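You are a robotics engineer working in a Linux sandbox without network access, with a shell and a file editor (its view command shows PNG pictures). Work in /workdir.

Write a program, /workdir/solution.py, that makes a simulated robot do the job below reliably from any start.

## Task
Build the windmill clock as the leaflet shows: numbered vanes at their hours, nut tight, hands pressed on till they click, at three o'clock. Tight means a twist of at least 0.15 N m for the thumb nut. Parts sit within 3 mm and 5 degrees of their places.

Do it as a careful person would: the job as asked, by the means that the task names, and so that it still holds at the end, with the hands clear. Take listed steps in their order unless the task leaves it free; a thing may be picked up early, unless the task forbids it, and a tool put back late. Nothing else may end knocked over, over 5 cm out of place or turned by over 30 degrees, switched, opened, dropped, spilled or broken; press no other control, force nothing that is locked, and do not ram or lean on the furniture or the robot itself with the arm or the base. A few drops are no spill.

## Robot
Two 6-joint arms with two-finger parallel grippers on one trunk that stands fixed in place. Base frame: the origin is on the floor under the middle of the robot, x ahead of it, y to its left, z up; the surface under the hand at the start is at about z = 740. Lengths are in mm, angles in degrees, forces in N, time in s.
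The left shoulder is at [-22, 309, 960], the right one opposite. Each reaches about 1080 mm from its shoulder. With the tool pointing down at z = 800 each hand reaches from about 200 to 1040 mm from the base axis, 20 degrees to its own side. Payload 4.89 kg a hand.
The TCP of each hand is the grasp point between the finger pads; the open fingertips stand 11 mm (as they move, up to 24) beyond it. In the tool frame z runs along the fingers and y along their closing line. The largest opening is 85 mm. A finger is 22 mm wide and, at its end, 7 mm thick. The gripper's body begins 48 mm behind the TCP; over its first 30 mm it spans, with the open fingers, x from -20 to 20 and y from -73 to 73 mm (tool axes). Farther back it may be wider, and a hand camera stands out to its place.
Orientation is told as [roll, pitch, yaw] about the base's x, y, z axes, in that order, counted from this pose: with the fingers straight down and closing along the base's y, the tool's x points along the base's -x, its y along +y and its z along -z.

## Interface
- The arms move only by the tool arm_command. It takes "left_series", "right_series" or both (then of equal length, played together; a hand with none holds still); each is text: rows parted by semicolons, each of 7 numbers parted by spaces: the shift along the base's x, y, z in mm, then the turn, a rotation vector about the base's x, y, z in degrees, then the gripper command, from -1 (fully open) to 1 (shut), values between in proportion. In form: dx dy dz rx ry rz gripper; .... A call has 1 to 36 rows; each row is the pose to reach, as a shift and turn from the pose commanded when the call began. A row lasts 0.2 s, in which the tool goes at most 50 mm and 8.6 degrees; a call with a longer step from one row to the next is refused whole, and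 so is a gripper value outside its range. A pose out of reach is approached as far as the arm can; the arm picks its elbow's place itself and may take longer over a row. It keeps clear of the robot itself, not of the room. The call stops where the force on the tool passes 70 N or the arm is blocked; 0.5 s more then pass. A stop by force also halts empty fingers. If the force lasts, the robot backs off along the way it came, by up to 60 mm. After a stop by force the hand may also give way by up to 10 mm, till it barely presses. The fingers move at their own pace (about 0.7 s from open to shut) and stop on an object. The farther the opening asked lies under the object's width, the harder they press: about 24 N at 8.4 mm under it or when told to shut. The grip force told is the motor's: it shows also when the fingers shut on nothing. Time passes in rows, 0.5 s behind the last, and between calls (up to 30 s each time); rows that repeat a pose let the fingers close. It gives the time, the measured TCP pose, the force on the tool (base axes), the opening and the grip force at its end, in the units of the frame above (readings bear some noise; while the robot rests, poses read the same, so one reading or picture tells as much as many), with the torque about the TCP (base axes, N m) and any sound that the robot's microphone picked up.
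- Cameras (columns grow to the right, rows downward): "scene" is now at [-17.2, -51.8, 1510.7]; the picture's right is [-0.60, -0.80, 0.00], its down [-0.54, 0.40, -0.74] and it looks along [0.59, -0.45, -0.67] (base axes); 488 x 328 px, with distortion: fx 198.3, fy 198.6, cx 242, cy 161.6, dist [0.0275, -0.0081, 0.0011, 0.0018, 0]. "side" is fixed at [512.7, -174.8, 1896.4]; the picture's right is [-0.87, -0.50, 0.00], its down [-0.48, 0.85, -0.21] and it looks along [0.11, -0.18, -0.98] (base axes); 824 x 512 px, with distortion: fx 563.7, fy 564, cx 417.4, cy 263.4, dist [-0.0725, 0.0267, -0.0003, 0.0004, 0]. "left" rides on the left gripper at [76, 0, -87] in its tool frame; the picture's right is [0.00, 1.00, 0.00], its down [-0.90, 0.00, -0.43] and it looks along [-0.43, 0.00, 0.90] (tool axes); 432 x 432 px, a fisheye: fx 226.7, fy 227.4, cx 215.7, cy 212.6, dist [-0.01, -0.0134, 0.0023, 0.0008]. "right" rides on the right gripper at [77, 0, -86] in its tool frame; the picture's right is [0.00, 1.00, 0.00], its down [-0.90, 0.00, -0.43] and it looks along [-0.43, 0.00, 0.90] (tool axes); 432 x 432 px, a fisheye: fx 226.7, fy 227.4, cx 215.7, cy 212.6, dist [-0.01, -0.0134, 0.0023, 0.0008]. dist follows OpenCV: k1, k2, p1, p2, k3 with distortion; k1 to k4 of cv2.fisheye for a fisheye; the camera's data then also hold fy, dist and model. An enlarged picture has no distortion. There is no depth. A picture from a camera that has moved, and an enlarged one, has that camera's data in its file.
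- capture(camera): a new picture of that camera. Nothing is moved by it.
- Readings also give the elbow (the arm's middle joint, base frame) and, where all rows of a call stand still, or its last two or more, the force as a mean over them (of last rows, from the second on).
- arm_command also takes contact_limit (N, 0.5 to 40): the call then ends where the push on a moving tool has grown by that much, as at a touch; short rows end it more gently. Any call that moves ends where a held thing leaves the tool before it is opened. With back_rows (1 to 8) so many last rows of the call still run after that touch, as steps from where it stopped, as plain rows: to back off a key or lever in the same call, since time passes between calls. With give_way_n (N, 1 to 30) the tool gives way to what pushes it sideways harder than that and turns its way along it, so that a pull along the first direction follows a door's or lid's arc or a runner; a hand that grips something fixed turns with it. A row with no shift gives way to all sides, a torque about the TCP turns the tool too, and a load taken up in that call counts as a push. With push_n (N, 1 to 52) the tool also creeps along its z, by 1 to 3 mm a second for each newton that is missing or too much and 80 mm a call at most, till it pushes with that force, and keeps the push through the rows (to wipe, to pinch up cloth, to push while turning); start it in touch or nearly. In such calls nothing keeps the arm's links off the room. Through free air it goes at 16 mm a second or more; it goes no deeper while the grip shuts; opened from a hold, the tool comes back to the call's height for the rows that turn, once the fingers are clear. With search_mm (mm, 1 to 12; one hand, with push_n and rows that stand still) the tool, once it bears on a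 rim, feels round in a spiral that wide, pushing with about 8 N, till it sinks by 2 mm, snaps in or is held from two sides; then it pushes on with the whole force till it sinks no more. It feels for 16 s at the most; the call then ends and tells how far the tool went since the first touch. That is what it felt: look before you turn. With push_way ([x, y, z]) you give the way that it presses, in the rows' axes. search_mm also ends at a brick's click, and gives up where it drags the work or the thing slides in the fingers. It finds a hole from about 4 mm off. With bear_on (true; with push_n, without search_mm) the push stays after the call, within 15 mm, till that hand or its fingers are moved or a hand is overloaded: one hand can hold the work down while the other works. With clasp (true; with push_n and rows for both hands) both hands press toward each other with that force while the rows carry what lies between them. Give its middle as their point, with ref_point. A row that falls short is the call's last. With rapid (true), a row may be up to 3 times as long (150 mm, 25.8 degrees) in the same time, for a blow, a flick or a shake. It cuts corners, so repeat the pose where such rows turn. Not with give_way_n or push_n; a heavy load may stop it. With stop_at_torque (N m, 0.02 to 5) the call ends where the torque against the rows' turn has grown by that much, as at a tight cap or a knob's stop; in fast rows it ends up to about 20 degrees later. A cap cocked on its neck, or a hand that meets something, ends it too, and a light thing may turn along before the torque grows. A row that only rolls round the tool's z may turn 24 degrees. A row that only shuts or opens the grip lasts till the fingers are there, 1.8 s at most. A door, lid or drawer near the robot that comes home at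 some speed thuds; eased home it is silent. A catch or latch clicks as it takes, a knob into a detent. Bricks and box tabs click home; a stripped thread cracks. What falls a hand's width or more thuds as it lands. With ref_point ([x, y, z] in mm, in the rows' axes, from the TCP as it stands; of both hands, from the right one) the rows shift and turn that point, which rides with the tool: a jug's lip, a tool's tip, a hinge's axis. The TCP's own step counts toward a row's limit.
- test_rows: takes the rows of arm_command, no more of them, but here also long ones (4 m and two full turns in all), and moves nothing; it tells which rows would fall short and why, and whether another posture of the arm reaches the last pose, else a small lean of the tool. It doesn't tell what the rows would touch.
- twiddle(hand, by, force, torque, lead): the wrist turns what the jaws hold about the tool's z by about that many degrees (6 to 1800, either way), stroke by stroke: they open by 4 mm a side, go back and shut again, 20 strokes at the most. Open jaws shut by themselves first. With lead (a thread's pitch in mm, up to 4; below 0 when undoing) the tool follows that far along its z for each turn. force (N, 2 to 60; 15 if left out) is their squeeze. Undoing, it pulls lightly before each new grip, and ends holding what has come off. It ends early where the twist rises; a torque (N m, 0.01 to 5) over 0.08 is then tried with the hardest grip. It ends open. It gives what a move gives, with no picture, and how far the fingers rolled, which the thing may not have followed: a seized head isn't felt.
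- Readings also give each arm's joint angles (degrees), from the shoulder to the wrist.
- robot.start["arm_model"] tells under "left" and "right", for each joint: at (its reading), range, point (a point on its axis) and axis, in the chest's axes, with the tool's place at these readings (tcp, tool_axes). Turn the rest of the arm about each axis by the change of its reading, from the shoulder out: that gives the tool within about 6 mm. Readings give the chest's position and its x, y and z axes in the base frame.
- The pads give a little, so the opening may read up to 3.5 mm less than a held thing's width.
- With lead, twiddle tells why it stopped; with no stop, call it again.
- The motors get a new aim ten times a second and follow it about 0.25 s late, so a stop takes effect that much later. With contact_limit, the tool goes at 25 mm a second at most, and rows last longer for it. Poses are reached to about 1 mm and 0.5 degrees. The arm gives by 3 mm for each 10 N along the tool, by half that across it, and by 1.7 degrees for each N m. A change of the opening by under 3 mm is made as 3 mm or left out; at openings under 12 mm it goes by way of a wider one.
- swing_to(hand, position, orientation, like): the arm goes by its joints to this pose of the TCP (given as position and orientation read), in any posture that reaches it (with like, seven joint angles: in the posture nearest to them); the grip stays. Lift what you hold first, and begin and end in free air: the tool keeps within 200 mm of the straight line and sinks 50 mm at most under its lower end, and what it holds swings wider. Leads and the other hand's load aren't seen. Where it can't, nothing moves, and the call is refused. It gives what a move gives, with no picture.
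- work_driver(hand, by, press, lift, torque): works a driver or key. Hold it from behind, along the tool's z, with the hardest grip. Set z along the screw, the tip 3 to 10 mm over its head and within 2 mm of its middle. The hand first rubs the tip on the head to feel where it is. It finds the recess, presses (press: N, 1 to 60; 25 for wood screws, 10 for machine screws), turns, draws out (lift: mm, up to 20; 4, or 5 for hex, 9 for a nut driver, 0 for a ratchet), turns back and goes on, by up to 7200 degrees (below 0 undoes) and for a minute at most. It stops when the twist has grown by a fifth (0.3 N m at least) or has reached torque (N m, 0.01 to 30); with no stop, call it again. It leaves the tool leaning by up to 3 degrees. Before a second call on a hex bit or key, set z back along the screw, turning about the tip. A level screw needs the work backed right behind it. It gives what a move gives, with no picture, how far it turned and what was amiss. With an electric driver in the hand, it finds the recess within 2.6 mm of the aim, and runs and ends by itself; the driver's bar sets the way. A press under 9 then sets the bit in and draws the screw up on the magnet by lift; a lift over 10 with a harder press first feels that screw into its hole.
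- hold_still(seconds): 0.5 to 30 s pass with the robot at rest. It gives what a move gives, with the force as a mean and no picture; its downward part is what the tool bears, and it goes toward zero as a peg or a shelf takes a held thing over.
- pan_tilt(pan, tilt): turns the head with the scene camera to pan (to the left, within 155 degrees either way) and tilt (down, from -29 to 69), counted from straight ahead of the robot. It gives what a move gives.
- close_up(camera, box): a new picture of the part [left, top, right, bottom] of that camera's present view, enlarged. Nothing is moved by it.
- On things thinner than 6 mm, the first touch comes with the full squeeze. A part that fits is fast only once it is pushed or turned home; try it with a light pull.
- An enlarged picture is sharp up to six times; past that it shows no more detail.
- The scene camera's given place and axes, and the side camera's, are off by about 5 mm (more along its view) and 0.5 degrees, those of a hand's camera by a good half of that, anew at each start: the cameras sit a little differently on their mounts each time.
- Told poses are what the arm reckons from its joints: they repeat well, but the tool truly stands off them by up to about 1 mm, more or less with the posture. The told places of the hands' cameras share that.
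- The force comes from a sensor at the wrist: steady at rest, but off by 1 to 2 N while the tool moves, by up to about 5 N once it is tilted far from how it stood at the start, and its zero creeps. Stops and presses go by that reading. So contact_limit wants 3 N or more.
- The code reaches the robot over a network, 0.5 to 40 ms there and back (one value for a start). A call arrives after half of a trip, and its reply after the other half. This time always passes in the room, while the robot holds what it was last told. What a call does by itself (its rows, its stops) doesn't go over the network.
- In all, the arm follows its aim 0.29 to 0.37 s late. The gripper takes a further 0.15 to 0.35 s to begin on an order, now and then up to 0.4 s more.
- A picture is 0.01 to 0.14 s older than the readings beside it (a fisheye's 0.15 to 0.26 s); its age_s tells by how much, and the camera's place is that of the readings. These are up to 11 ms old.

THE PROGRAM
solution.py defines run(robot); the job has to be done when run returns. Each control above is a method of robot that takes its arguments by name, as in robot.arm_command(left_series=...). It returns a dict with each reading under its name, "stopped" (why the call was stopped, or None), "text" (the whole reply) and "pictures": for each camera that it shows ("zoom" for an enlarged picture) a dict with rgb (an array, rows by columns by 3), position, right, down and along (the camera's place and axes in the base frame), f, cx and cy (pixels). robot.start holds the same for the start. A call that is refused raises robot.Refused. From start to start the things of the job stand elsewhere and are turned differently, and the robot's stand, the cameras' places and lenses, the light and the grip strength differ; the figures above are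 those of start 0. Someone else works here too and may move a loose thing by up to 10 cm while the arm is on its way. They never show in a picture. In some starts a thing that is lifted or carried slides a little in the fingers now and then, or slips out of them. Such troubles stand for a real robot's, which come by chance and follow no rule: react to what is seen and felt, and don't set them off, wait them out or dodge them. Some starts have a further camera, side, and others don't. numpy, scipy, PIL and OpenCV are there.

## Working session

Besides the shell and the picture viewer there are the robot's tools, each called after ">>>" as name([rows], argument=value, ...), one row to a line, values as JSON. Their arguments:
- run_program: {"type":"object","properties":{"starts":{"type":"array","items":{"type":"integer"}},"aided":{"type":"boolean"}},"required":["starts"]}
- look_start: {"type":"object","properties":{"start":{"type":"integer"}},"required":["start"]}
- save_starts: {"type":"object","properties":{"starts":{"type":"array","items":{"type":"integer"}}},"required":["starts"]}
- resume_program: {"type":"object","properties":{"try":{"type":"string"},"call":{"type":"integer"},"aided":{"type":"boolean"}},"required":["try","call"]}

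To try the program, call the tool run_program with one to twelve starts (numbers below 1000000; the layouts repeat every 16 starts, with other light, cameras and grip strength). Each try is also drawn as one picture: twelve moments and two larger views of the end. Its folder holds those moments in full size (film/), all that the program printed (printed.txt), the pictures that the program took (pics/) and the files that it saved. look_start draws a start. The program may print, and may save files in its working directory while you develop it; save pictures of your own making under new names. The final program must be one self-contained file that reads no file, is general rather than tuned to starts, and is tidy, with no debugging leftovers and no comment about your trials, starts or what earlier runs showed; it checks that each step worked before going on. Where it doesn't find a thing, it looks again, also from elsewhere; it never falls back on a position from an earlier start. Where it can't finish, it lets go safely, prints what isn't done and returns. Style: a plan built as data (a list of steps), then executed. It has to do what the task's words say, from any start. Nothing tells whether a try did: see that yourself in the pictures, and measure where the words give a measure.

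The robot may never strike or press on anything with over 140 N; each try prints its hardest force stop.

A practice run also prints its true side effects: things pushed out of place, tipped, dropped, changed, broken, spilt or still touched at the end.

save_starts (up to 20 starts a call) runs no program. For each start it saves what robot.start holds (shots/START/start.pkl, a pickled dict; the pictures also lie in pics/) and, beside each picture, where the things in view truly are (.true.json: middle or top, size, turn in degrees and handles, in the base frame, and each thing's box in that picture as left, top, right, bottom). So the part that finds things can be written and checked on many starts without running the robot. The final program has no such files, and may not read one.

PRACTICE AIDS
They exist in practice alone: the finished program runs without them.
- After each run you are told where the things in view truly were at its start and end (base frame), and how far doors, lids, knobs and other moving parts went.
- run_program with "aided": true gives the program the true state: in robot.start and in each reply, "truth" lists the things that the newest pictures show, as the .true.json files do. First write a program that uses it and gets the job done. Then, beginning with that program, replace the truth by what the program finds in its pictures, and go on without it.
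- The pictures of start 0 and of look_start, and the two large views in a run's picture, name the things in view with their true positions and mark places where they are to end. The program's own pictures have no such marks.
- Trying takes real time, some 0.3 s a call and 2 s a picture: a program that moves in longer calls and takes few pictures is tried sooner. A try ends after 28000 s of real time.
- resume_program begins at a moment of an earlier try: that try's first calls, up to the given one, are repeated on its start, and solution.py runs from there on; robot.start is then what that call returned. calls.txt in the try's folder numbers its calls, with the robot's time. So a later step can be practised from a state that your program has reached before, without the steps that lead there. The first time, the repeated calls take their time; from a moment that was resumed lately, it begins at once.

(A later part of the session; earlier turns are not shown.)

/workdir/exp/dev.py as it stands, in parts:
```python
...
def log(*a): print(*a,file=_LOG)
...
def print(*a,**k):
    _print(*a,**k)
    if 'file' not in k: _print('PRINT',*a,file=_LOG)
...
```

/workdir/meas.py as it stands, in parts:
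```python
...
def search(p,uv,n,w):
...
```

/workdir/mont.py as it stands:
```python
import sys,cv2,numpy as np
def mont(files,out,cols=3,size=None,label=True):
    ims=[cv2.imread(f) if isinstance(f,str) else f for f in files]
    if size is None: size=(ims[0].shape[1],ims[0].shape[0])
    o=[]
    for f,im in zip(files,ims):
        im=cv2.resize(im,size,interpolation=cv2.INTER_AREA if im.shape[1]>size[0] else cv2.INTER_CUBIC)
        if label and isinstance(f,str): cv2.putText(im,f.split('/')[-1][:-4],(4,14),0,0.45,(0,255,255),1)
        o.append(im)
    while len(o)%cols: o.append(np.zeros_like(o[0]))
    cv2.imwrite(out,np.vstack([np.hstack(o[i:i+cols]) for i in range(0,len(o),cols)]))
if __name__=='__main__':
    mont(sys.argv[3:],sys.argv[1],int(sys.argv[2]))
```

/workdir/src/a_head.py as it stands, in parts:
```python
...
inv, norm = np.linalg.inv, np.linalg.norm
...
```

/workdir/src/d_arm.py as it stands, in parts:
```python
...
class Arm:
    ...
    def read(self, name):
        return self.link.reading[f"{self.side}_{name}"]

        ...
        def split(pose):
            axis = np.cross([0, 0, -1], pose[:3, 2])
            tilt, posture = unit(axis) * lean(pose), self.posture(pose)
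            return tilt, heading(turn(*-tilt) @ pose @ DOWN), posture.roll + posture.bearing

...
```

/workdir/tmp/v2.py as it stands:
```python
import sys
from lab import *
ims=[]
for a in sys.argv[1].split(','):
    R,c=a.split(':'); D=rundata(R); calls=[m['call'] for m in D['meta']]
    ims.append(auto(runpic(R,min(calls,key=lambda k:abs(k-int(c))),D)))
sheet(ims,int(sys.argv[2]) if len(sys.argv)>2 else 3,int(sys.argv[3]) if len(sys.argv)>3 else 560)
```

```bash
cd /workdir && grep -v " pic " runs/042_start112/log.txt | cut -c1-250 | head -120
```

```text
STEP 12 set vane (plain at 11) call 192
  == choose (('plain', 11), '[1022.6 -178.9 749.8 | yaw -43.9 lean 17.3]', 'right', '[-56.8 -3.3 25.7 | yaw -13.0 lean 49.1]', 104.9, 21, 33, np.False_) cpu 0.1
#193 t309/6 arm_ r approach<take  (855.8 -278.0 874.7) (-13.1 -17.7 -18.5) w 32.8 F (-0.7 1.6 -0.7) Mz -0.02  
#194 t313/11 arm_ r approach<take  (950.9 -125.8 875.0) (-8.2 46.9 119.6) w 32.8 F (0.1 2.8 -0.8) Mz -0.22  
#195 t315/12 arm_ r approach<take  (961.1 -110.2 802.6) (8.4 49.6 142.2) w 32.8 F (0.1 3.2 -0.6) Mz -0.25  
  == examine ('plain', '[1025.2 -177.7 745.6 | yaw -44.5 lean 17.6]', np.float64(0.86), '(2.7 1.3 -4.2 -0.9 -0.5 -0.6)') cpu 0.3
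  == choose None cpu 0.0
#198 t321/19 arm_ r view<inspect  (963.4 -162.2 904.9) (-14.1 -22.0 -4.5) w 32.8 F (-0.2 2.0 -1.0) Mz -0.11  
#199 t326/24 arm_ r view<inspect  (965.9 -209.4 931.3) (5.0 9.0 -137.5) w 32.8 F (-0.5 1.0 -0.1) Mz -0.03  
  == examine ('plain', '[1024.7 -176.8 750.8 | yaw -44.5 lean 15.4]', np.float64(0.73), '(-0.6 0.9 5.2 4.3 1.3 0.0)') cpu 0.3
  == choose (('plain', 11), '[1024.7 -176.8 750.8 | yaw -44.5 lean 15.4]', 'right', '[-29.4 -4.8 22.6 | yaw -18.9 lean 50.5]', 104.15, 29, 41, np.False_) cpu 0.0
  == choose (('plain', 11), '[1024.7 -176.8 750.8 | yaw -44.5 lean 15.4]', 'right', '[-29.4 -4.8 22.6 | yaw -18.9 lean 50.5]', 104.15, 29, 41, np.False_) cpu 0.0
#202 t332/32 arm_ r approach<take  (974.1 -169.9 901.8) (-18.3 -20.5 9.3) w 40.7 F (-0.6 1.6 -0.4) Mz -0.06  
#203 t336/36 arm_ r approach<take  (980.2 -133.8 806.0) (-3.4 46.7 132.9) w 40.7 F (0.0 3.2 -0.4) Mz -0.25  
  == examine ('plain', '[1025.3 -178.2 744.5 | yaw -44.5 lean 18.0]', np.float64(0.83), '(0.7 -1.4 -6.3 -5.2 -1.8 -0.1)') cpu 0.3
  == choose None cpu 0.0
#206 t342/44 arm_ r view<inspect  (971.3 -170.3 903.4) (-10.4 -23.4 -8.0) w 40.7 F (-0.4 1.8 -0.8) Mz -0.07  
#207 t347/49 arm_ r view<inspect  (962.1 -204.9 929.7) (3.3 9.8 -147.0) w 40.7 F (-0.8 0.7 -0.1) Mz -0.02  
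  == examine ('plain', '[1025.0 -177.3 746.5 | yaw -44.3 lean 15.0]', np.float64(0.72), '(-0.3 0.9 1.9 3.3 -0.6 0.3)') cpu 0.3
  == choose None cpu 0.0
  == raking ('right', '[1076.3 -232.7 768.3 | yaw -15.1 lean 42.0]', '(-88.2 88.6 0.0)') cpu 1.0
#210 t354/57 arm_ r rake<approach  (1006.0 -215.0 904.9) (-2.5 -23.6 -2.1) w 0.0 F (-0.5 1.9 0.0) Mz -0.11  
#211 t359/61 arm_ r rake<approach  (1050.7 -225.4 879.2) (-17.9 36.1 136.3) w 0.0 F (-0.3 2.7 -0.3) Mz -0.24  
#212 t360/63 arm_ r rake<approach  (1057.4 -227.1 790.6) (0.3 42.3 165.1) w 0.0 F (-0.3 2.9 0.2) Mz -0.26  
#213 t363/66 arm_ r rake<approach {'contact_limit': 5} (1076.5 -232.3 768.5) (0.2 42.3 165.1) w 0.0 F (0.0 2.9 0.4) Mz -0.27  
#214 t365/74 arm_ r rake<approach {'contact_limit': 5} (1052.6 -208.0 770.0) (0.2 42.6 165.0) w 0.0 F (-0.4 3.2 0.4) Mz -0.29  STOP stopped in row 9 (right hand): the force on the tool changed by as much as was asked; the commanded pose now lies on t
#215 t367/76 arm_ r rake<approach  (1029.6 -203.1 794.9) (0.1 42.6 165.0) w 0.0 F (-0.2 2.7 -0.9) Mz -0.25  
#216 t372/81 arm_ r view<survey  (905.9 -233.0 1063.5) (-9.2 -16.9 23.8) w 0.0 F (-0.2 2.0 -0.3) Mz -0.1  
#217 t374/84 arm_ r view<survey  (847.2 -247.6 1152.7) (9.0 -5.0 -45.5) w 0.0 F (-0.1 0.8 -0.5) Mz -0.02  
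     fit survey 834 0.85 [648.9 -458.7 749.8 | yaw -45.1 lean 0.0] (0.2 -0.1 -0.0 -0.0 0.0 -0.0)
  == survey ((np.float64(19.76296613353745), np.float64(350.0), 0), [('minute hand', '[400.1 -791.3 749.8 | yaw -177.4 lean 0.0]', np.float64(0.88)), ('nut', '[310.0 -712.8 749.8 | yaw -48.5 lean 0.0]', np.float64(0.84)), ('plain', '[1012.6 -152.9 74
  == choose None cpu 0.0
#223 t387/105 arm_ r view<inspect  (959.9 -191.9 935.3) (6.4 8.0 -124.8) w 0.0 F (-0.7 0.9 0.1) Mz -0.01  
  == examine ('plain', '[1015.2 -151.9 743.4 | yaw -53.4 lean 12.6]', np.float64(0.87), '(2.5 1.1 -6.0 -1.3 0.2 -0.7)') cpu 0.3
  == choose None cpu 0.0
  == raking ('right', '[1067.8 -208.9 767.3 | yaw -15.1 lean 42.0]', '(-88.2 88.6 0.0)') cpu 1.0
#226 t394/115 arm_ r rake<approach  (1004.2 -198.2 905.9) (-12.7 -21.8 22.1) w 0.0 F (-1.1 1.8 0.2) Mz -0.09  
#227 t399/119 arm_ r rake<approach  (1049.1 -203.5 789.6) (0.3 42.1 165.0) w 0.0 F (-0.2 3.2 0.0) Mz -0.27  
#228 t401/122 arm_ r rake<approach {'contact_limit': 5} (1068.0 -209.3 767.4) (0.3 42.1 165.0) w 0.0 F (-0.1 2.7 -0.1) Mz -0.25  
#229 t403/128 arm_ r rake<approach {'contact_limit': 5} (1051.6 -192.0 768.8) (0.2 42.2 164.9) w 0.0 F (-0.1 3.1 -0.4) Mz -0.28  STOP stopped in row 7 (right hand): the force on the tool changed by as much as was asked; the commanded pose now lies on
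#230 t405/129 arm_ r rake<approach  (1028.6 -186.7 793.2) (0.2 42.3 164.9) w 0.0 F (0.1 3.3 -0.9) Mz -0.32  
#231 t410/133 arm_ r view<survey  (902.7 -224.8 1062.6) (-9.6 -17.0 23.8) w 0.0 F (-0.3 1.6 -0.5) Mz -0.07  
#232 t412/137 arm_ r view<survey  (842.5 -242.9 1152.1) (9.0 -4.8 -45.6) w 0.0 F (-0.5 0.6 0.0) Mz -0.02  
     fit survey 834 0.86 [648.8 -458.7 749.8 | yaw -45.1 lean 0.0] (-0.1 -0.1 -0.0 -0.0 0.0 0.0)
  == survey ((np.float64(12.244446791558085), np.float64(350.0), 0), [('minute hand', '[400.1 -791.3 749.8 | yaw -177.4 lean 0.0]', np.float64(0.88)), ('nut', '[310.0 -712.8 749.8 | yaw -48.5 lean 0.0]', np.float64(0.84)), ('plain', '[1004.4 -143.2 7
  == choose None cpu 0.0
#238 t433/171 arm_ r view<inspect  (951.7 -182.3 935.0) (6.5 8.1 -125.2) w 0.0 F (-0.8 0.7 0.0) Mz 0.0  
  == examine ('plain', '[1007.0 -142.0 743.3 | yaw -53.5 lean 12.4]', np.float64(0.86), '(2.6 1.2 -6.0 -0.9 0.6 -0.5)') cpu 0.4
  == choose None cpu 0.0
  == raking ('right', '[1061.7 -206.5 767.3 | yaw 44.9 lean 42.0]', '(-88.2 88.6 0.0)') cpu 1.1
#241 t438/178 arm_ r rake<approach  (1047.7 -220.7 789.6) (0.2 42.2 -135.0) w 0.0 F (0.1 1.4 0.8) Mz -0.08  
#242 t440/181 arm_ r rake<approach {'contact_limit': 5} (1061.6 -207.2 767.2) (0.2 42.2 -135.0) w 0.0 F (0.1 1.3 0.7) Mz -0.07  
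#243 t447/194 arm_ r rake<approach {'contact_limit': 5} (973.7 -118.1 767.6) (0.2 42.2 -135.0) w 0.0 F (0.2 1.1 0.8) Mz -0.06  
#244 t448/195 arm_ r rake<approach  (956.8 -134.9 793.3) (0.2 42.2 -135.0) w 0.0 F (0.3 1.2 0.3) Mz -0.07  
PRINT set vane (plain at 11): the plain is not seen well enough to be grasped
#245 t451/199 arm_ r view<find_wheel  (622.7 -483.2 959.5) (0.2 0.5 -135.1) w 0.0 F (-0.5 0.0 0.0) Mz 0.01  
  == find_wheel [648.2 -459.6 749.8 | yaw -44.6 lean 0.0] cpu 2.7
#248 t458/210 arm_ r view<amiss  (621.1 -486.1 941.8) (13.7 -14.5 -46.3) w 0.0 F (-0.3 1.4 0.2) Mz -0.05  
     fit track_wheel 4338 0.70 [648.0 -459.4 749.8 | yaw -44.7 lean 0.0] (-0.2 0.2 -0.0 -0.0 -0.0 -0.0)
  == amiss [] cpu 0.8
STEP 12 set vane (plain at 11) call 260
#261 t463/225 arm_ r view<survey  (838.9 -239.9 1151.6) (8.6 -4.7 -45.5) w 0.0 F (-0.8 0.1 -0.5) Mz -0.01  
     fit survey 834 0.89 [648.9 -458.7 749.8 | yaw -45.1 lean 0.0] (0.2 0.1 -0.0 -0.0 0.0 -0.0)
  == survey ((np.float64(8.463714267867), np.float64(350.0), 0), [('plain', '[933.8 -63.9 740.8 | yaw -45.6 lean 0.0]', np.float64(0.89)), ('minute hand', '[400.1 -791.3 749.8 | yaw -177.4 lean 0.0]', np.float64(0.88)), ('nut', '[310.0 -712.8 749.8 |
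  == choose (('plain', 11), '[933.8 -63.9 740.8 | yaw -45.6 lean 0.0]', 'right', '[-21.0 -2.4 25.7 | yaw -0.0 lean 6.0]', 40.0, 29, 41, np.False_) cpu 0.1
#267 t482/255 arm_ r approach<take  (901.2 -85.0 920.8) (-5.7 -2.2 104.4) w 41.6 F (-1.0 0.0 -0.2) Mz 0.01  
#268 t484/256 arm_ r approach<take  (914.1 -53.5 811.3) (-5.8 0.4 134.3) w 41.6 F (-0.3 0.1 0.6) Mz 0.01  
  == examine ('plain', '[934.0 -64.0 740.8 | yaw -45.5 lean 0.0]', np.float64(0.66), '(0.2 -0.1 0.0 0.0 0.0 0.1)') cpu 1.4
#271 t487/261 arm_ r take<bring  (916.0 -52.3 790.4) (-5.8 0.4 134.3) w 41.6 F (-0.7 0.3 -0.3) Mz 0.01  
#272 t489/264 arm_ r take<bring {'contact_limit': 7} (917.7 -50.8 768.5) (-5.7 0.4 134.3) w 41.6 F (-1.8 -0.5 2.7) Mz 0.02  
#273 t490/267 arm_ r set_opening<take  (917.7 -50.5 772.6) (-6.1 0.6 134.3) w 0.0 F (-2.5 -0.8 5.1) Mz -0.01  STOP stopped in row 1 (right hand): the force on the tool passed its limit at 70 N (the readings are from after the stop); the commanded pos
   text: stops so far: 1, the hardest at 70 N
#274 t493/268 arm_ r set_opening<take  (917.4 -50.6 772.4) (-6.1 0.6 134.3) w 40.7 F (-0.3 0.3 0.2) Mz 0.0  
   text: stops so far: 1, the hardest at 70 N
#275 t494/269 arm_ r take<bring  (915.0 -54.2 816.2) (-6.1 0.6 134.3) w 40.7 F (-0.3 0.3 -0.4) Mz 0.0  
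   text: stops so far: 1, the hardest at 70 N
PRINT set vane (plain at 11): the fingers did not get hold of the plain
#276 t497/272 arm_ r view<find_wheel  (624.0 -434.0 964.7) (0.0 0.6 134.5) w 40.7 F (-0.5 0.1 -0.8) Mz 0.02  
   text: stops so far: 1, the hardest at 70 N
   text: stops so far: 1, the hardest at 70 N
  == find_wheel [647.7 -459.2 749.8 | yaw -44.6 lean 0.0] cpu 2.6
#279 t506/282 arm_ r view<amiss  (621.6 -476.8 944.9) (3.3 -16.6 -15.6) w 40.7 F (-0.5 1.2 -0.4) Mz -0.04  
   text: stops so far: 1, the hardest at 70 N
#280 t507/283 arm_ r view<amiss  (620.9 -485.1 941.4) (13.4 -15.1 -46.4) w 40.7 F (-0.4 1.5 0.2) Mz -0.07  
   text: stops so far: 1, the hardest at 70 N
   text: stops so far: 1, the hardest at 70 N
     fit track_wheel 4338 0.70 [648.1 -459.1 749.8 | yaw -44.6 lean 0.0] (0.4 0.1 -0.0 -0.0 -0.0 0.0)
  == amiss [] cpu 0.7
STEP 12 set vane (plain at 11) call 292
  == choose (('plain', 11), '[934.0 -64.0 740.8 | yaw -45.5 lean 0.0]', 'right', '[-21.0 -2.4 25.7 | yaw 180.0 lean 6.0]', 40.0, 29, 41, np.False_) cpu 0.0
#293 t513/297 arm_ r approach<take  (914.1 -54.5 811.2) (6.0 0.0 -45.6) w 40.7 F (-0.6 0.5 0.3) Mz 0.01  
   text: stops so far: 1, the hardest at 70 N
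   text: stops so far: 1, the hardest at 70 N
  == examine ('plain', '[941.8 -56.4 740.8 | yaw -47.7 lean 0.0]', np.float64(0.77), '(7.8 7.5 -0.0 0.0 0.0 -2.2)') cpu 1.8
  == choose (('plain', 11), '[941.8 -56.4 740.8 | yaw -47.7 lean 0.0]', 'right', '[-1.8 0.0 24.8 | yaw -0.0 lean 48.0]', 54.4, 37, 53, np.False_) cpu 0.1
#296 t521/305 arm_ r approach<take  (917.5 -35.2 874.8) (-26.1 28.4 88.4) w 52.8 F (0.3 2.3 -0.4) Mz -0.17  
   text: stops so far: 1, the hardest at 70 N
#297 t524/307 arm_ r approach<take  (918.1 -30.4 795.7) (-0.4 47.9 131.7) w 52.8 F (0.2 2.9 -1.2) Mz -0.23  
   text: stops so far: 1, the hardest at 70 N
   text: stops so far: 1, the hardest at 70 N
  == examine ('plain', '[942.1 -56.7 740.8 | yaw -47.8 lean 0.0]', np.float64(0.82), '(0.4 -0.3 -0.0 -0.0 -0.0 -0.2)') cpu 0.1
#300 t526/310 arm_ r take<bring  (929.5 -42.6 781.8) (-0.4 47.9 131.7) w 52.8 F (0.1 3.2 -1.2) Mz -0.25  
   text: stops so far: 1, the hardest at 70 N
#301 t528/311 arm_ r take<bring {'contact_limit': 7} (941.0 -55.4 765.8) (-0.4 47.9 131.7) w 52.8 F (0.3 3.2 -0.6) Mz -0.26  
   text: stops so far: 1, the hardest at 70 N
#302 t530/313 arm_ r set_opening<take  (941.0 -55.3 766.3) (-0.4 48.0 131.7) w 34.8 F (0.2 2.9 0.2) Mz -0.29  
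   text: stops so far: 1, the hardest at 70 N
  == free_spot [790.9 -261.0 749.8 | yaw 44.9 lean 0.0] cpu 0.4
#303 t535/319 arm_ r carry<set_down  (865.8 -158.8 835.1) (0.1 -33.2 -1.7) w 34.8 F (0.2 2.4 -0.3) Mz -0.18  
   text: stops so far: 1, the hardest at 70 N
#304 t540/324 arm_ r carry<set_down  (789.9 -262.4 793.4) (0.2 48.1 -135.3) w 34.8 F (0.5 1.2 0.8) Mz -0.04  
   text: stops so far: 1, the hardest at 70 N
#305 t542/329 arm_ r set_down<bring {'contact_limit': 4} (790.0 -262.1 775.3) (0.1 48.2 -135.2) w 34.8 F (0.3 1.3 1.7) Mz -0.04  STOP stopped in row 10 (right hand): the force on the tool changed by as much as was asked; the commanded pose now lies o
   text: stops so far: 1, the hardest at 70 N
#306 t543/331 arm_ r set_opening<let_go  (790.0 -262.1 775.3) (0.1 48.2 -135.3) w 43.6 F (0.4 1.3 0.9) Mz -0.06  
   text: stops so far: 1, the hardest at 70 N
#307 t544/332 arm_ r let_go<set_down  (766.3 -285.1 805.0) (0.1 48.2 -135.3) w 43.6 F (0.5 1.3 0.4) Mz -0.06  
   text: stops so far: 1, the hardest at 70 N
  == choose (('plain', 11), '[790.9 -261.0 749.8 | yaw 44.9 lean 0.0]', 'right', '[15.0 0.0 23.7 | yaw 180.0 lean 0.0]', 0.0, 40, 56, np.True_) cpu 0.0
#308 t549/336 arm_ r approach<take  (794.9 -257.4 875.2) (6.1 -7.8 7.1) w 56.3 F (-0.1 -0.1 0.0) Mz -0.01  
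```

```bash
cd /workdir && cat > tmp/q6.py <<'E'
from lab import *
import re
num=lambda s:np.array([float(v) for v in s.split()])
rows=[]
for R in sorted(glob.glob('runs/039*')+glob.glob('runs/036*')+glob.glob('runs/035*')+glob.glob('runs/042*')+glob.glob('runs/032*')):
    L=open(R+'/log.txt').read().split('\n'); prev=None
    for i,l in enumerate(L):
        if '== choose' in l and 'None' not in l: ch=l
        if '== examine' in l and 'None' not in l: ex=l
        m=re.search(r'\(([-\d. ]+)\) \(([-\d. ]+)\) w ([\d.]+) F \(([-\d. ]+)\)',l)
        if not m: continue
        P,F_=num(m.group(1)),num(m.group(4))
        if "take<" in l and "'contact_limit': 7" in l:
            g=re.search(r"'(right|left)', '\[([-\d. ]+)\|(.*?)\]'",ch); e=re.search(r"'\[([-\d. ]+)\| yaw \S+ lean (\S+)\]",ex)
            dz=P[2]-num(e.group(1))[2]-num(g.group(2))[2] if float(e.group(2))<0.5 else np.nan
            nx=[k for k in L[i+1:i+4] if k.startswith('#')][0]; m2=re.search(r'\(([-\d. ]+)\) \(([-\d. ]+)\) w ([\d.]+) F \(([-\d. ]+)\)',nx)
            rows.append((norm(F_-prev),dz,R[5:],l.split()[0],'STOP' in l,g.group(3),(F_-prev).round(1),'then',m2 and (num(m2.group(4))-prev).round(1),m2 and m2.group(3)))
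        prev=F_
print(len(rows)); print(np.percentile([r[0] for r in rows],[50,90,95,99]),np.nanpercentile([r[1] for r in rows],[0,1,10,50,90,99,100]))
for r in sorted(rows,key=lambda r:-r[0])[:22]: print('%.1f dz %.1f'%r[:2],*r[2:])
print()
for r in sorted([r for r in rows if r[8] is not None],key=lambda r:-norm(r[8]))[:22]: print('%.1f dz %.1f'%r[:2],*r[2:])
E
python3 < tmp/q6.py
```

```text
629
[0.59160798 1.13578167 1.27121843 1.69963879] [-1.2   -0.842 -0.5   -0.1    0.4    3.472 21.3  ]
6.4 dz 2.8 035_start2 #109 False  yaw -0.0 lean 36.0 [2.  0.3 6.1] then [2.  0.3 5.9] 49.2
3.3 dz 2.0 042_start112 #272 False  yaw -0.0 lean 6.0 [-1.1 -0.8  3. ] then [-1.8 -1.1  5.4] 0.0
2.7 dz 5.0 039_start30 #133 True  yaw 180.0 lean 0.0 [-0.1 -0.6  2.6] then [ 0.  -0.8  2.3] 56.0
2.2 dz 0.4 035_start4 #78 False  yaw -0.0 lean 0.0 [-0.8  0.3  2. ] then [-1.1  0.8  3.6] 23.2
2.1 dz -0.1 032_start5 #265 False  yaw 105.0 lean 0.0 [0.  1.2 1.7] then [0.2 1.2 1.3] 26.0
1.8 dz -0.5 039_start108 #103 False  yaw 180.0 lean 6.0 [ 1.2 -0.7  1.2] then [ 1.3 -0.5  1.1] 39.6
1.7 dz -0.0 035_start6 #315 False  yaw 30.0 lean 0.0 [-0.5 -1.1  1.2] then [-0.5 -1.2  1. ] 39.9
1.7 dz nan 035_start15 #224 True  yaw -174.3 lean 25.2 [-0.6  0.5  1.5] then [-0.2  0.6  0.8] 44.4
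1.7 dz nan 039_start108 #134 False  yaw 180.0 lean 0.0 [-1.3 -0.9 -0.5] then [-1.  -1.9  1.1] 39.9
1.6 dz -0.1 039_start103 #235 False  yaw 180.0 lean 6.0 [-1.6  0.3 -0.2] then [-1.8  0.1  0.3] 39.6
1.6 dz nan 036_start23 #104 False  yaw 180.0 lean 12.0 [-0.1  0.6  1.5] then [-0.3  0.7  1.5] 0.0
1.6 dz -0.3 039_start104 #234 False  yaw 180.0 lean 6.0 [-1.3  0.1  0.9] then [-1.2 -0.3  0.9] 39.6
1.5 dz 0.5 032_start5 #376 False  yaw 180.0 lean 0.0 [0.6 1.3 0.5] then [0.9 1.1 0.2] 17.2
1.5 dz 0.1 035_start8 #269 False  yaw -0.0 lean 36.0 [1.2 0.4 0.8] then [1.  0.5 1. ] 36.0
1.5 dz 0.0 035_start11 #59 False  yaw -0.0 lean 0.0 [-0.5 -0.1  1.4] then [-0.2 -0.1  1.2] 39.7
1.5 dz 0.3 035_start11 #166 False  yaw -0.0 lean 6.0 [-0.4  1.1 -0.9] then [-0.5  0.9 -0.5] 40.0
1.4 dz 0.4 039_start108 #89 False  yaw 180.0 lean 0.0 [1.  0.9 0.5] then [1.2 1.  0.4] 39.9
1.4 dz 7.4 035_start2 #143 True  yaw 180.0 lean 6.0 [-0.6  0.   1.3] then [-0.2 -0.2  0.9] 35.6
1.4 dz 0.1 032_start7 #291 False  yaw 105.0 lean 12.0 [ 0.2 -0.2 -1.4] then [ 0.4  0.1 -1.2] 26.0
1.4 dz 0.3 032_start10 #191 False  yaw 180.0 lean 0.0 [ 1.  -0.8  0.6] then [ 1.  -0.7  0.7] 39.2
1.4 dz 0.4 032_start14 #185 False  yaw -0.0 lean 0.0 [ 0.5 -1.2 -0.5] then [ 0.5 -1.1 -0.4] 40.0
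1.4 dz -0.1 039_start109 #83 False  yaw -0.0 lean 0.0 [ 0.6 -1.2  0.3] then [ 0.4 -1.   0.5] 40.0

6.4 dz 2.8 035_start2 #109 False  yaw -0.0 lean 36.0 [2.  0.3 6.1] then [2.  0.3 5.9] 49.2
3.3 dz 2.0 042_start112 #272 False  yaw -0.0 lean 6.0 [-1.1 -0.8  3. ] then [-1.8 -1.1  5.4] 0.0
0.5 dz nan 039_start104 #433 False  yaw 30.0 lean 24.0 [-0.2  0.1  0.4] then [-1.7  0.9  5.2] 0.0
2.2 dz 0.4 035_start4 #78 False  yaw -0.0 lean 0.0 [-0.8  0.3  2. ] then [-1.1  0.8  3.6] 23.2
1.3 dz nan 035_start11 #195 False  yaw 180.0 lean 0.0 [ 0.  -0.4  1.2] then [ 0.  -0.3  2.8] 40.0
2.7 dz 5.0 039_start30 #133 True  yaw 180.0 lean 0.0 [-0.1 -0.6  2.6] then [ 0.  -0.8  2.3] 56.0
1.7 dz nan 039_start108 #134 False  yaw 180.0 lean 0.0 [-1.3 -0.9 -0.5] then [-1.  -1.9  1.1] 39.9
1.1 dz 0.4 039_start30 #354 False  yaw -120.0 lean 6.0 [-0.4  0.3  1. ] then [-0.7  0.5  2.2] 40.0
1.3 dz nan 035_start15 #277 False  yaw -174.3 lean 25.2 [ 0.5 -0.6  1.1] then [-0.1 -0.3  2.1] 28.0
1.1 dz nan 039_start108 #162 False  yaw -0.0 lean 0.0 [-0.7  0.7 -0.4] then [-1.  -1.1  1.5] 39.6
1.1 dz nan 039_start108 #179 False  yaw 180.0 lean 0.0 [-1.1  0.   0.3] then [-1.  -0.7  1.7] 39.9
0.9 dz 0.5 035_start2 #394 False  yaw 180.0 lean 6.0 [-0.6 -0.1  0.6] then [-0.6  0.1  2. ] 39.1
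0.4 dz -0.6 032_start14 #81 False  yaw -0.0 lean 0.0 [-0.1 -0.1  0.4] then [-0.8 -0.5  1.8] 39.6
0.9 dz 0.5 036_start6 #192 False  yaw 180.0 lean 0.0 [-0.1  0.3  0.8] then [0.  0.3 2. ] 39.5
0.6 dz 0.6 036_start6 #98 False  yaw 180.0 lean 0.0 [-0.4  0.   0.4] then [-0.4  0.1  1.9] 39.5
0.9 dz -0.0 036_start29 #200 False  yaw 180.0 lean 0.0 [-0.1 -0.8  0.3] then [-0.2 -0.9  1.6] 39.7
1.1 dz -0.4 032_start13 #205 False  yaw 180.0 lean 6.0 [ 1.  -0.4  0. ] then [ 1.4 -0.1  1.2] 39.7
0.5 dz -0.6 032_start13 #289 False  yaw 120.0 lean 6.0 [-0.3  0.2  0.3] then [-0.3  0.1  1.8] 38.0
1.6 dz -0.1 039_start103 #235 False  yaw 180.0 lean 6.0 [-1.6  0.3 -0.2] then [-1.8  0.1  0.3] 39.6
0.4 dz -0.1 035_start11 #209 False  yaw 180.0 lean 0.0 [ 0.3 -0.2 -0.2] then [ 0.8 -0.3  1.6] 39.7
2.1 dz -0.1 032_start5 #265 False  yaw 105.0 lean 0.0 [0.  1.2 1.7] then [0.2 1.2 1.3] 26.0
1.8 dz -0.5 039_start108 #103 False  yaw 180.0 lean 6.0 [ 1.2 -0.7  1.2] then [ 1.3 -0.5  1.1] 39.6
```

```bash
cd /workdir && awk '/^STEP 19/{f=1} f' runs/039_start104/log.txt | grep -v " pic " | cut -c1-250 | head -36;  awk '/^STEP 5/{f=1} f' runs/039_start30/log.txt | grep -v " pic " | cut -c1-250 | head -70; python3 - 039_start104:431,039_start104:456,039_start30:105,039_start30:131 2 640 < tmp/v2.py
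```

```text
STEP 19 press hand (minute hand at 12) call 422
  == choose (('minute hand', 12), '[855.1 -503.3 749.6 | yaw 45.7 lean 0.0]', 'right', '[2.5 4.3 28.7 | yaw 60.0 lean 12.0]', 11.1, 18, 34, np.True_) cpu 0.0
#423 t716/1484 arm_ r approach<take  (852.0 -489.3 822.4) (-0.2 -12.0 -73.5) w 34.5 F (0.6 -1.4 0.0) Mz 0.0  
  == examine ('minute hand', '[857.2 -505.3 741.2 | yaw 46.1 lean 8.8]', np.float64(0.61), '(2.1 -2.0 -8.4 8.8 -0.0 0.7)') cpu 1.1
  == choose (('minute hand', 12), '[857.2 -505.3 741.2 | yaw 46.1 lean 8.8]', 'right', '[5.0 2.9 29.4 | yaw 30.0 lean 24.0]', 22.7, 18, 34, np.False_) cpu 0.0
#426 t721/1490 arm_ r approach<take  (863.3 -492.6 814.2) (-2.3 -15.4 -101.8) w 34.5 F (0.0 -0.4 0.9) Mz 0.0  
  == examine ('minute hand', '[857.1 -504.6 742.1 | yaw 48.2 lean 10.6]', np.float64(0.66), '(-0.2 0.6 0.9 1.4 -3.2 2.0)') cpu 1.1
  == choose (('minute hand', 12), '[857.1 -504.6 742.1 | yaw 48.2 lean 10.6]', 'right', '[5.0 2.9 29.4 | yaw 30.0 lean 24.0]', 22.7, 18, 34, np.False_) cpu 0.0
#429 t725/1495 arm_ r approach<take  (858.8 -493.9 815.8) (0.4 -13.6 -100.5) w 34.5 F (0.5 -1.1 0.4) Mz -0.01  
  == examine ('minute hand', '[857.6 -503.6 743.2 | yaw 48.7 lean 10.8]', np.float64(0.64), '(0.5 1.1 1.1 -0.1 -0.8 0.3)') cpu 1.1
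#432 t728/1500 arm_ r take<bring  (857.5 -497.7 795.8) (1.5 -13.5 -100.7) w 34.5 F (0.5 -1.3 0.2) Mz -0.01  
#433 t730/1502 arm_ r take<bring {'contact_limit': 7} (857.5 -503.3 773.1) (1.5 -13.5 -100.7) w 34.5 F (0.3 -1.2 0.6) Mz 0.0  
#434 t732/1506 arm_ r set_opening<take  (857.7 -503.0 777.9) (1.6 -13.4 -100.7) w 0.0 F (-1.2 -0.4 5.4) Mz 0.01  
#435 t734/1510 arm_ r set_opening<take  (857.7 -502.9 778.0) (1.5 -13.4 -100.7) w 33.9 F (0.4 -0.8 0.2) Mz -0.02  
#436 t735/1511 arm_ r take<bring  (857.9 -492.7 816.5) (1.5 -13.4 -100.7) w 33.9 F (0.5 -0.9 -0.3) Mz -0.01  
PRINT press hand (minute hand at 12): the fingers did not get hold of the minute hand
#437 t738/1514 arm_ r view<find_wheel  (802.9 -49.9 958.3) (0.1 -0.1 -100.6) w 33.9 F (0.4 -1.4 -0.3) Mz -0.01  
  == find_wheel [808.7 -15.6 748.9 | yaw -0.9 lean 0.0] cpu 1.7
STEP 19 press hand (minute hand at 12) call 439
  == choose (('minute hand', 12), '[857.6 -503.6 743.2 | yaw 48.7 lean 10.8]', 'right', '[2.9 5.0 29.4 | yaw 60.0 lean 24.0]', 22.7, 18, 34, np.False_) cpu 0.0
#440 t745/1526 arm_ r approach<take  (845.9 -493.6 815.3) (6.8 -15.6 -72.5) w 33.9 F (0.2 -1.1 -0.1) Mz 0.04  
  == examine ('minute hand', '[858.6 -506.9 741.3 | yaw 46.5 lean 8.6]', np.float64(0.6), '(1.1 -3.3 -1.9 -1.4 3.8 -1.9)') cpu 1.0
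  == choose (('minute hand', 12), '[858.6 -506.9 741.3 | yaw 46.5 lean 8.6]', 'right', '[2.9 5.0 29.4 | yaw 60.0 lean 24.0]', 22.7, 18, 34, np.False_) cpu 0.0
#443 t749/1531 arm_ r approach<take  (852.3 -494.4 814.3) (2.3 -15.9 -72.9) w 33.9 F (0.4 -1.1 -0.3) Mz 0.01  
  == examine ('minute hand', '[858.3 -506.7 741.1 | yaw 47.3 lean 9.4]', np.float64(0.62), '(-0.3 0.1 -0.2 0.7 -0.7 0.8)') cpu 0.9
#446 t752/1536 arm_ r take<bring  (853.3 -500.1 793.9) (3.4 -15.4 -72.6) w 33.9 F (0.7 -0.9 0.4) Mz 0.01  
#447 t754/1538 arm_ r take<bring {'contact_limit': 7} (856.7 -506.2 770.9) (3.4 -15.3 -72.6) w 33.9 F (0.3 -0.5 0.5) Mz 0.0  
#448 t755/1540 arm_ r set_opening<take  (856.6 -506.2 770.9) (3.4 -15.4 -72.6) w 17.7 F (0.2 -0.5 0.3) Mz 0.03  
  == free_spot [830.4 -240.4 748.9 | yaw 29.8 lean 0.0] cpu 0.3
#449 t759/1546 arm_ r carry<set_down  (831.4 -235.0 796.1) (-0.4 -24.2 -88.3) w 17.7 F (0.2 -1.7 0.0) Mz -0.01  
#450 t761/1550 arm_ r set_down<bring {'contact_limit': 4} (831.5 -235.0 778.1) (-0.4 -24.2 -88.3) w 17.7 F (0.9 -1.2 1.0) Mz -0.04  STOP stopped in row 9 (right hand): the force on the tool changed by as much as was asked; the commanded pose now lies
#451 t763/1554 arm_ r set_opening<let_go  (831.4 -235.0 778.1) (-0.4 -24.2 -88.3) w 26.4 F (0.8 -1.0 0.5) Mz -0.02  
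#452 t764/1555 arm_ r let_go<set_down  (831.3 -216.1 819.0) (-0.4 -24.2 -88.3) w 26.4 F (0.0 -1.3 0.1) Mz 0.0  
  == choose (('minute hand', 12), '[830.4 -240.4 748.9 | yaw 29.8 lean 0.0]', 'right', '[-0.0 0.0 25.5 | yaw 180.0 lean 0.0]', 0.0, 18, 34, np.True_) cpu 0.0
#453 t769/1560 arm_ r approach<take  (831.3 -240.1 819.3) (-0.1 0.0 30.7) w 34.5 F (0.5 -0.9 0.1) Mz 0.0  
  == examine ('minute hand', '[831.1 -240.1 748.9 | yaw 31.7 lean 0.0]', np.float64(0.85), '(0.7 0.3 0.0 -0.0 -0.0 1.9)') cpu 0.0
STEP 5 set vane (plain at 1) call 110
  == choose (('plain', 1), '[799.5 -232.3 749.2 | yaw -0.3 lean 0.0]', 'right', '[15.0 0.0 23.7 | yaw 180.0 lean 0.0]', 0.0, 40, 56, np.True_) cpu 0.0
#111 t177/305 arm_ l park<approach  (440.1 356.6 1029.7) (0.1 0.0 -0.2) w 48.4 F (-0.1 -0.2 -0.2) Mz 0.0  
#112 t180/307 arm_ r approach<take  (814.4 -231.9 818.1) (0.1 0.0 -0.4) w 56.0 F (-0.6 0.0 0.8) Mz 0.01  
  == examine ('plain', '[799.3 -231.3 748.7 | yaw -0.2 lean 0.0]', np.float64(0.87), '(-0.2 1.0 -0.5 0.0 0.0 0.2)') cpu 0.0
#115 t182/311 arm_ r take<bring  (814.4 -231.0 796.3) (0.1 -0.1 -0.4) w 56.0 F (0.0 0.2 1.2) Mz 0.02  
#116 t184/313 arm_ r take<bring {'contact_limit': 7} (814.8 -230.9 772.6) (0.1 -0.1 -0.4) w 56.0 F (0.0 0.3 1.3) Mz 0.02  
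#117 t185/314 arm_ r set_opening<take  (814.8 -230.8 772.7) (0.1 -0.1 -0.4) w 0.0 F (-0.1 0.4 1.3) Mz 0.03  
#118 t186/317 arm_ r set_opening<take  (814.9 -230.7 772.9) (0.1 -0.1 -0.4) w 56.0 F (0.0 0.8 1.1) Mz 0.01  
#119 t188/318 arm_ r take<bring  (814.3 -230.7 817.1) (0.1 -0.1 -0.4) w 56.0 F (-0.3 0.6 0.6) Mz 0.01  
PRINT set vane (plain at 1): the fingers did not get hold of the plain
#120 t190/320 arm_ r view<find_wheel  (837.3 -37.2 958.4) (0.0 -0.1 -40.1) w 56.0 F (0.1 -0.5 0.6) Mz 0.0  
  == find_wheel [808.7 -16.1 748.7 | yaw -0.8 lean 0.0] cpu 1.1
#123 t194/326 arm_ r view<amiss  (801.4 -43.4 941.8) (10.1 -17.4 -2.5) w 56.0 F (0.2 0.1 1.8) Mz 0.03  
     fit track_wheel 2490 0.74 [809.1 -15.8 748.7 | yaw -0.8 lean 0.0] (0.4 0.3 0.0 -0.0 -0.0 -0.0)
  == amiss [] cpu 0.2
STEP 5 set vane (plain at 1) call 128
  == choose (('plain', 1), '[799.1 -364.0 749.2 | yaw -0.2 lean 0.0]', 'right', '[15.0 0.0 23.7 | yaw 180.0 lean 0.0]', 0.0, 40, 56, np.True_) cpu 0.0
#129 t198/333 arm_ r approach<take  (814.0 -363.7 818.0) (0.0 -0.2 -0.3) w 56.0 F (-0.2 -0.2 0.6) Mz 0.02  
  == examine ('plain', '[798.8 -363.4 748.7 | yaw -0.2 lean 0.0]', np.float64(0.89), '(-0.3 0.6 -0.5 0.0 0.0 0.1)') cpu 0.0
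#132 t200/336 arm_ r take<bring  (813.9 -363.6 796.0) (0.0 -0.2 -0.3) w 56.0 F (0.2 0.5 0.6) Mz 0.01  
#133 t202/340 arm_ r take<bring {'contact_limit': 7} (814.3 -362.9 777.4) (0.1 -0.2 -0.3) w 56.0 F (0.1 -0.1 3.2) Mz 0.02  STOP stopped in row 6 (right hand): the force on the tool changed by as much as was asked; the commanded pose now lies on the r
#134 t203/343 arm_ r set_opening<take  (814.3 -362.8 777.5) (0.1 -0.2 -0.3) w 56.0 F (0.2 -0.3 2.9) Mz 0.0  
#135 t204/344 arm_ r take<bring  (814.2 -362.7 816.6) (0.0 -0.2 -0.3) w 56.0 F (-0.3 0.1 0.3) Mz 0.0  
PRINT set vane (plain at 1): the fingers did not get hold of the plain
#136 t207/347 arm_ r view<find_wheel  (836.8 -37.6 957.6) (-0.1 -0.3 -40.3) w 56.0 F (-0.2 0.4 0.5) Mz 0.01  
  == find_wheel [808.7 -16.2 748.7 | yaw -0.8 lean 0.0] cpu 1.0
#139 t211/352 arm_ r view<amiss  (801.4 -42.7 941.4) (10.3 -17.6 -2.6) w 56.0 F (0.5 0.7 1.2) Mz 0.0  
     fit track_wheel 2490 0.74 [808.8 -15.8 748.7 | yaw -0.8 lean 0.0] (0.0 0.4 -0.0 -0.0 -0.0 0.0)
  == amiss [] cpu 0.2
STEP 5 set vane (plain at 1) call 144
  == choose (('plain', 1), '[799.3 -231.3 748.7 | yaw -0.2 lean 0.0]', 'right', '[30.8 0.0 24.0 | yaw 180.0 lean 6.0]', 6.3, 45, 61, np.True_) cpu 0.1
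#145 t214/357 arm_ r approach<take  (826.2 -230.7 817.1) (0.2 -6.2 -0.3) w 60.8 F (-0.4 0.3 1.3) Mz 0.01  
  == examine None cpu 1.2
#148 t219/364 arm_ r view<survey  (799.9 -246.7 1151.3) (2.5 -10.0 -0.2) w 60.8 F (0.3 0.3 1.1) Mz 0.01  
     fit survey 834 0.81 [885.1 -16.9 748.7 | yaw -0.2 lean 0.0] (-1.3 -1.9 -0.0 0.0 0.0 -0.3)
  == survey ((np.float64(-26.328849112121155), np.float64(-216.0077468515118), 0), [('plain', '[961.1 200.7 748.7 | yaw 0.2 lean 0.0]', np.float64(0.94)), ('plain', '[801.1 200.3 748.7 | yaw 0.2 lean 0.0]', np.float64(0.93)), ('plain', '[799.2 -363.5
  == choose (('plain', 1), '[775.3 -297.8 748.7 | yaw -15.3 lean 0.0]', 'right', '[15.0 0.0 23.7 | yaw 180.0 lean 0.0]', 0.0, 40, 56, np.True_) cpu 0.0
#154 t232/385 arm_ r approach<take  (790.2 -300.8 816.7) (0.2 -0.4 -15.4) w 56.0 F (0.4 0.0 1.3) Mz 0.01  
  == examine ('plain', '[775.0 -297.3 748.7 | yaw -15.3 lean 0.0]', np.float64(0.87), '(-0.3 0.4 -0.0 0.0 0.0 -0.0)') cpu 0.0
#157 t234/388 arm_ r take<bring  (789.6 -300.9 795.6) (0.2 -0.4 -15.4) w 56.0 F (0.0 0.0 0.8) Mz 0.02  
#158 t236/389 arm_ r take<bring {'contact_limit': 7} (789.8 -300.8 772.2) (0.2 -0.4 -15.4) w 56.0 F (0.1 0.2 1.0) Mz 0.02  
#159 t237/392 arm_ r set_opening<take  (789.8 -300.8 772.2) (0.2 -0.4 -15.4) w 39.6 F (-0.0 0.3 1.0) Mz 0.02  
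#160 t240/395 arm_ r carry<bring  (901.4 -69.8 809.5) (0.3 -0.8 -31.1) w 39.6 F (-0.7 -0.5 -0.4) Mz 0.01  
     fit measure_load 264 0.89 [888.0 -63.1 786.1 | yaw -31.4 lean 0.4] (-0.4 -0.4 -0.0 0.0 0.0 -0.3)
     fit track_wheel 2490 0.75 [808.8 -15.7 748.7 | yaw -0.9 lean 0.0] (0.0 0.1 -0.0 -0.0 -0.0 -0.1)
#163 t244/402 arm_ r settle<set_vane {'contact_limit': 9} (902.3 -69.0 792.0) (0.3 -0.9 -30.6) w 39.6 F (-0.6 -0.4 3.8) Mz 0.01  
  == settle -0.3 cpu 0.0
#164 t245/407 arm_ r set_opening<let_go  (902.1 -69.2 789.9) (0.3 -0.9 -30.6) w 48.4 F (-0.6 -0.8 2.3) Mz 0.02  
#165 t246/409 arm_ r let_go<release  (901.3 -69.0 835.5) (0.3 -0.9 -30.6) w 48.4 F (0.1 0.3 0.0) Mz 0.02  
     fit track_wheel 2490 0.72 [809.0 -15.6 748.7 | yaw -0.7 lean 0.0] (0.2 0.2 -0.0 -0.0 -0.0 0.2)
STEP 6 set vane (plain at 2) call 167
  == choose (('plain', 2), '[799.2 -363.5 748.7 | yaw -0.3 lean 0.3]', 'right', '[33.0 0.0 22.9 | yaw 180.0 lean 0.0]', 4.5, 45, 61, np.True_) cpu 0.0
#168 t250/414 arm_ r approach<take  (833.2 -363.1 815.3) (0.1 0.0 -0.4) w 61.2 F (-0.1 0.3 0.6) Mz 0.02  
  == examine ('plain', '[799.4 -363.2 748.7 | yaw -0.2 lean 0.0]', np.float64(0.88), '(0.1 0.3 0.0 0.2 -0.3 0.1)') cpu 0.0
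#171 t252/416 arm_ r take<bring  (833.0 -362.7 795.5) (0.0 0.0 -0.4) w 61.2 F (0.2 0.4 1.2) Mz 0.03  
#172 t254/418 arm_ r take<bring {'contact_limit': 7} (832.9 -362.7 771.4) (0.0 0.0 -0.4) w 61.2 F (0.1 -0.6 1.0) Mz 0.02  
#173 t256/421 arm_ r set_opening<take  (832.9 -362.7 771.3) (0.0 -0.2 -0.4) w 45.2 F (0.3 -0.4 0.8) Mz 0.02  
#174 t258/424 arm_ r carry<bring  (856.6 -218.0 807.8) (-0.1 -0.2 -36.8) w 0.0 F (-0.1 0.6 0.3) Mz 0.01  STOP stopped in row 8 (right hand): the held thing left the tool; the commanded pose is now the measured one
PRINT set vane (plain at 2): the plain slipped or met something on its way
#175 t260/426 arm_ r set_opening<let_go  (856.6 -218.3 807.9) (-0.1 -0.2 -36.8) w 54.4 F (0.0 0.5 0.6) Mz 0.0  
#176 t261/427 arm_ r let_go<free_hand  (855.9 -218.1 853.0) (0.0 -0.3 -36.8) w 54.4 F (-0.4 0.3 0.2) Mz 0.01  
#177 t263/429 arm_ r view<find_wheel  (837.2 -36.3 958.5) (-0.1 -0.3 -36.8) w 54.4 F (-0.1 -0.6 0.6) Mz 0.0  
  == find_wheel [808.9 -15.8 748.7 | yaw -0.6 lean 0.0] cpu 1.0
#180 t267/434 arm_ r view<amiss  (800.9 -43.3 942.6) (10.0 -17.7 -2.0) w 54.4 F (0.6 0.3 1.8) Mz 0.04  
     fit track_wheel 2754 0.74 [809.1 -15.4 748.7 | yaw -0.6 lean 0.0] (0.2 0.4 0.0 -0.0 -0.0 -0.0)
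  == amiss [] cpu 0.2
STEP 6 set vane (plain at 2) call 186
#187 t270/441 arm_ r view<survey  (808.8 -217.1 1152.2) (2.8 -9.9 -0.3) w 54.4 F (-0.1 0.0 0.8) Mz 0.01  
     fit survey 834 0.84 [885.1 -16.9 748.7 | yaw -0.2 lean 0.0] (-1.4 -1.9 -0.0 0.0 0.0 -0.3)
```

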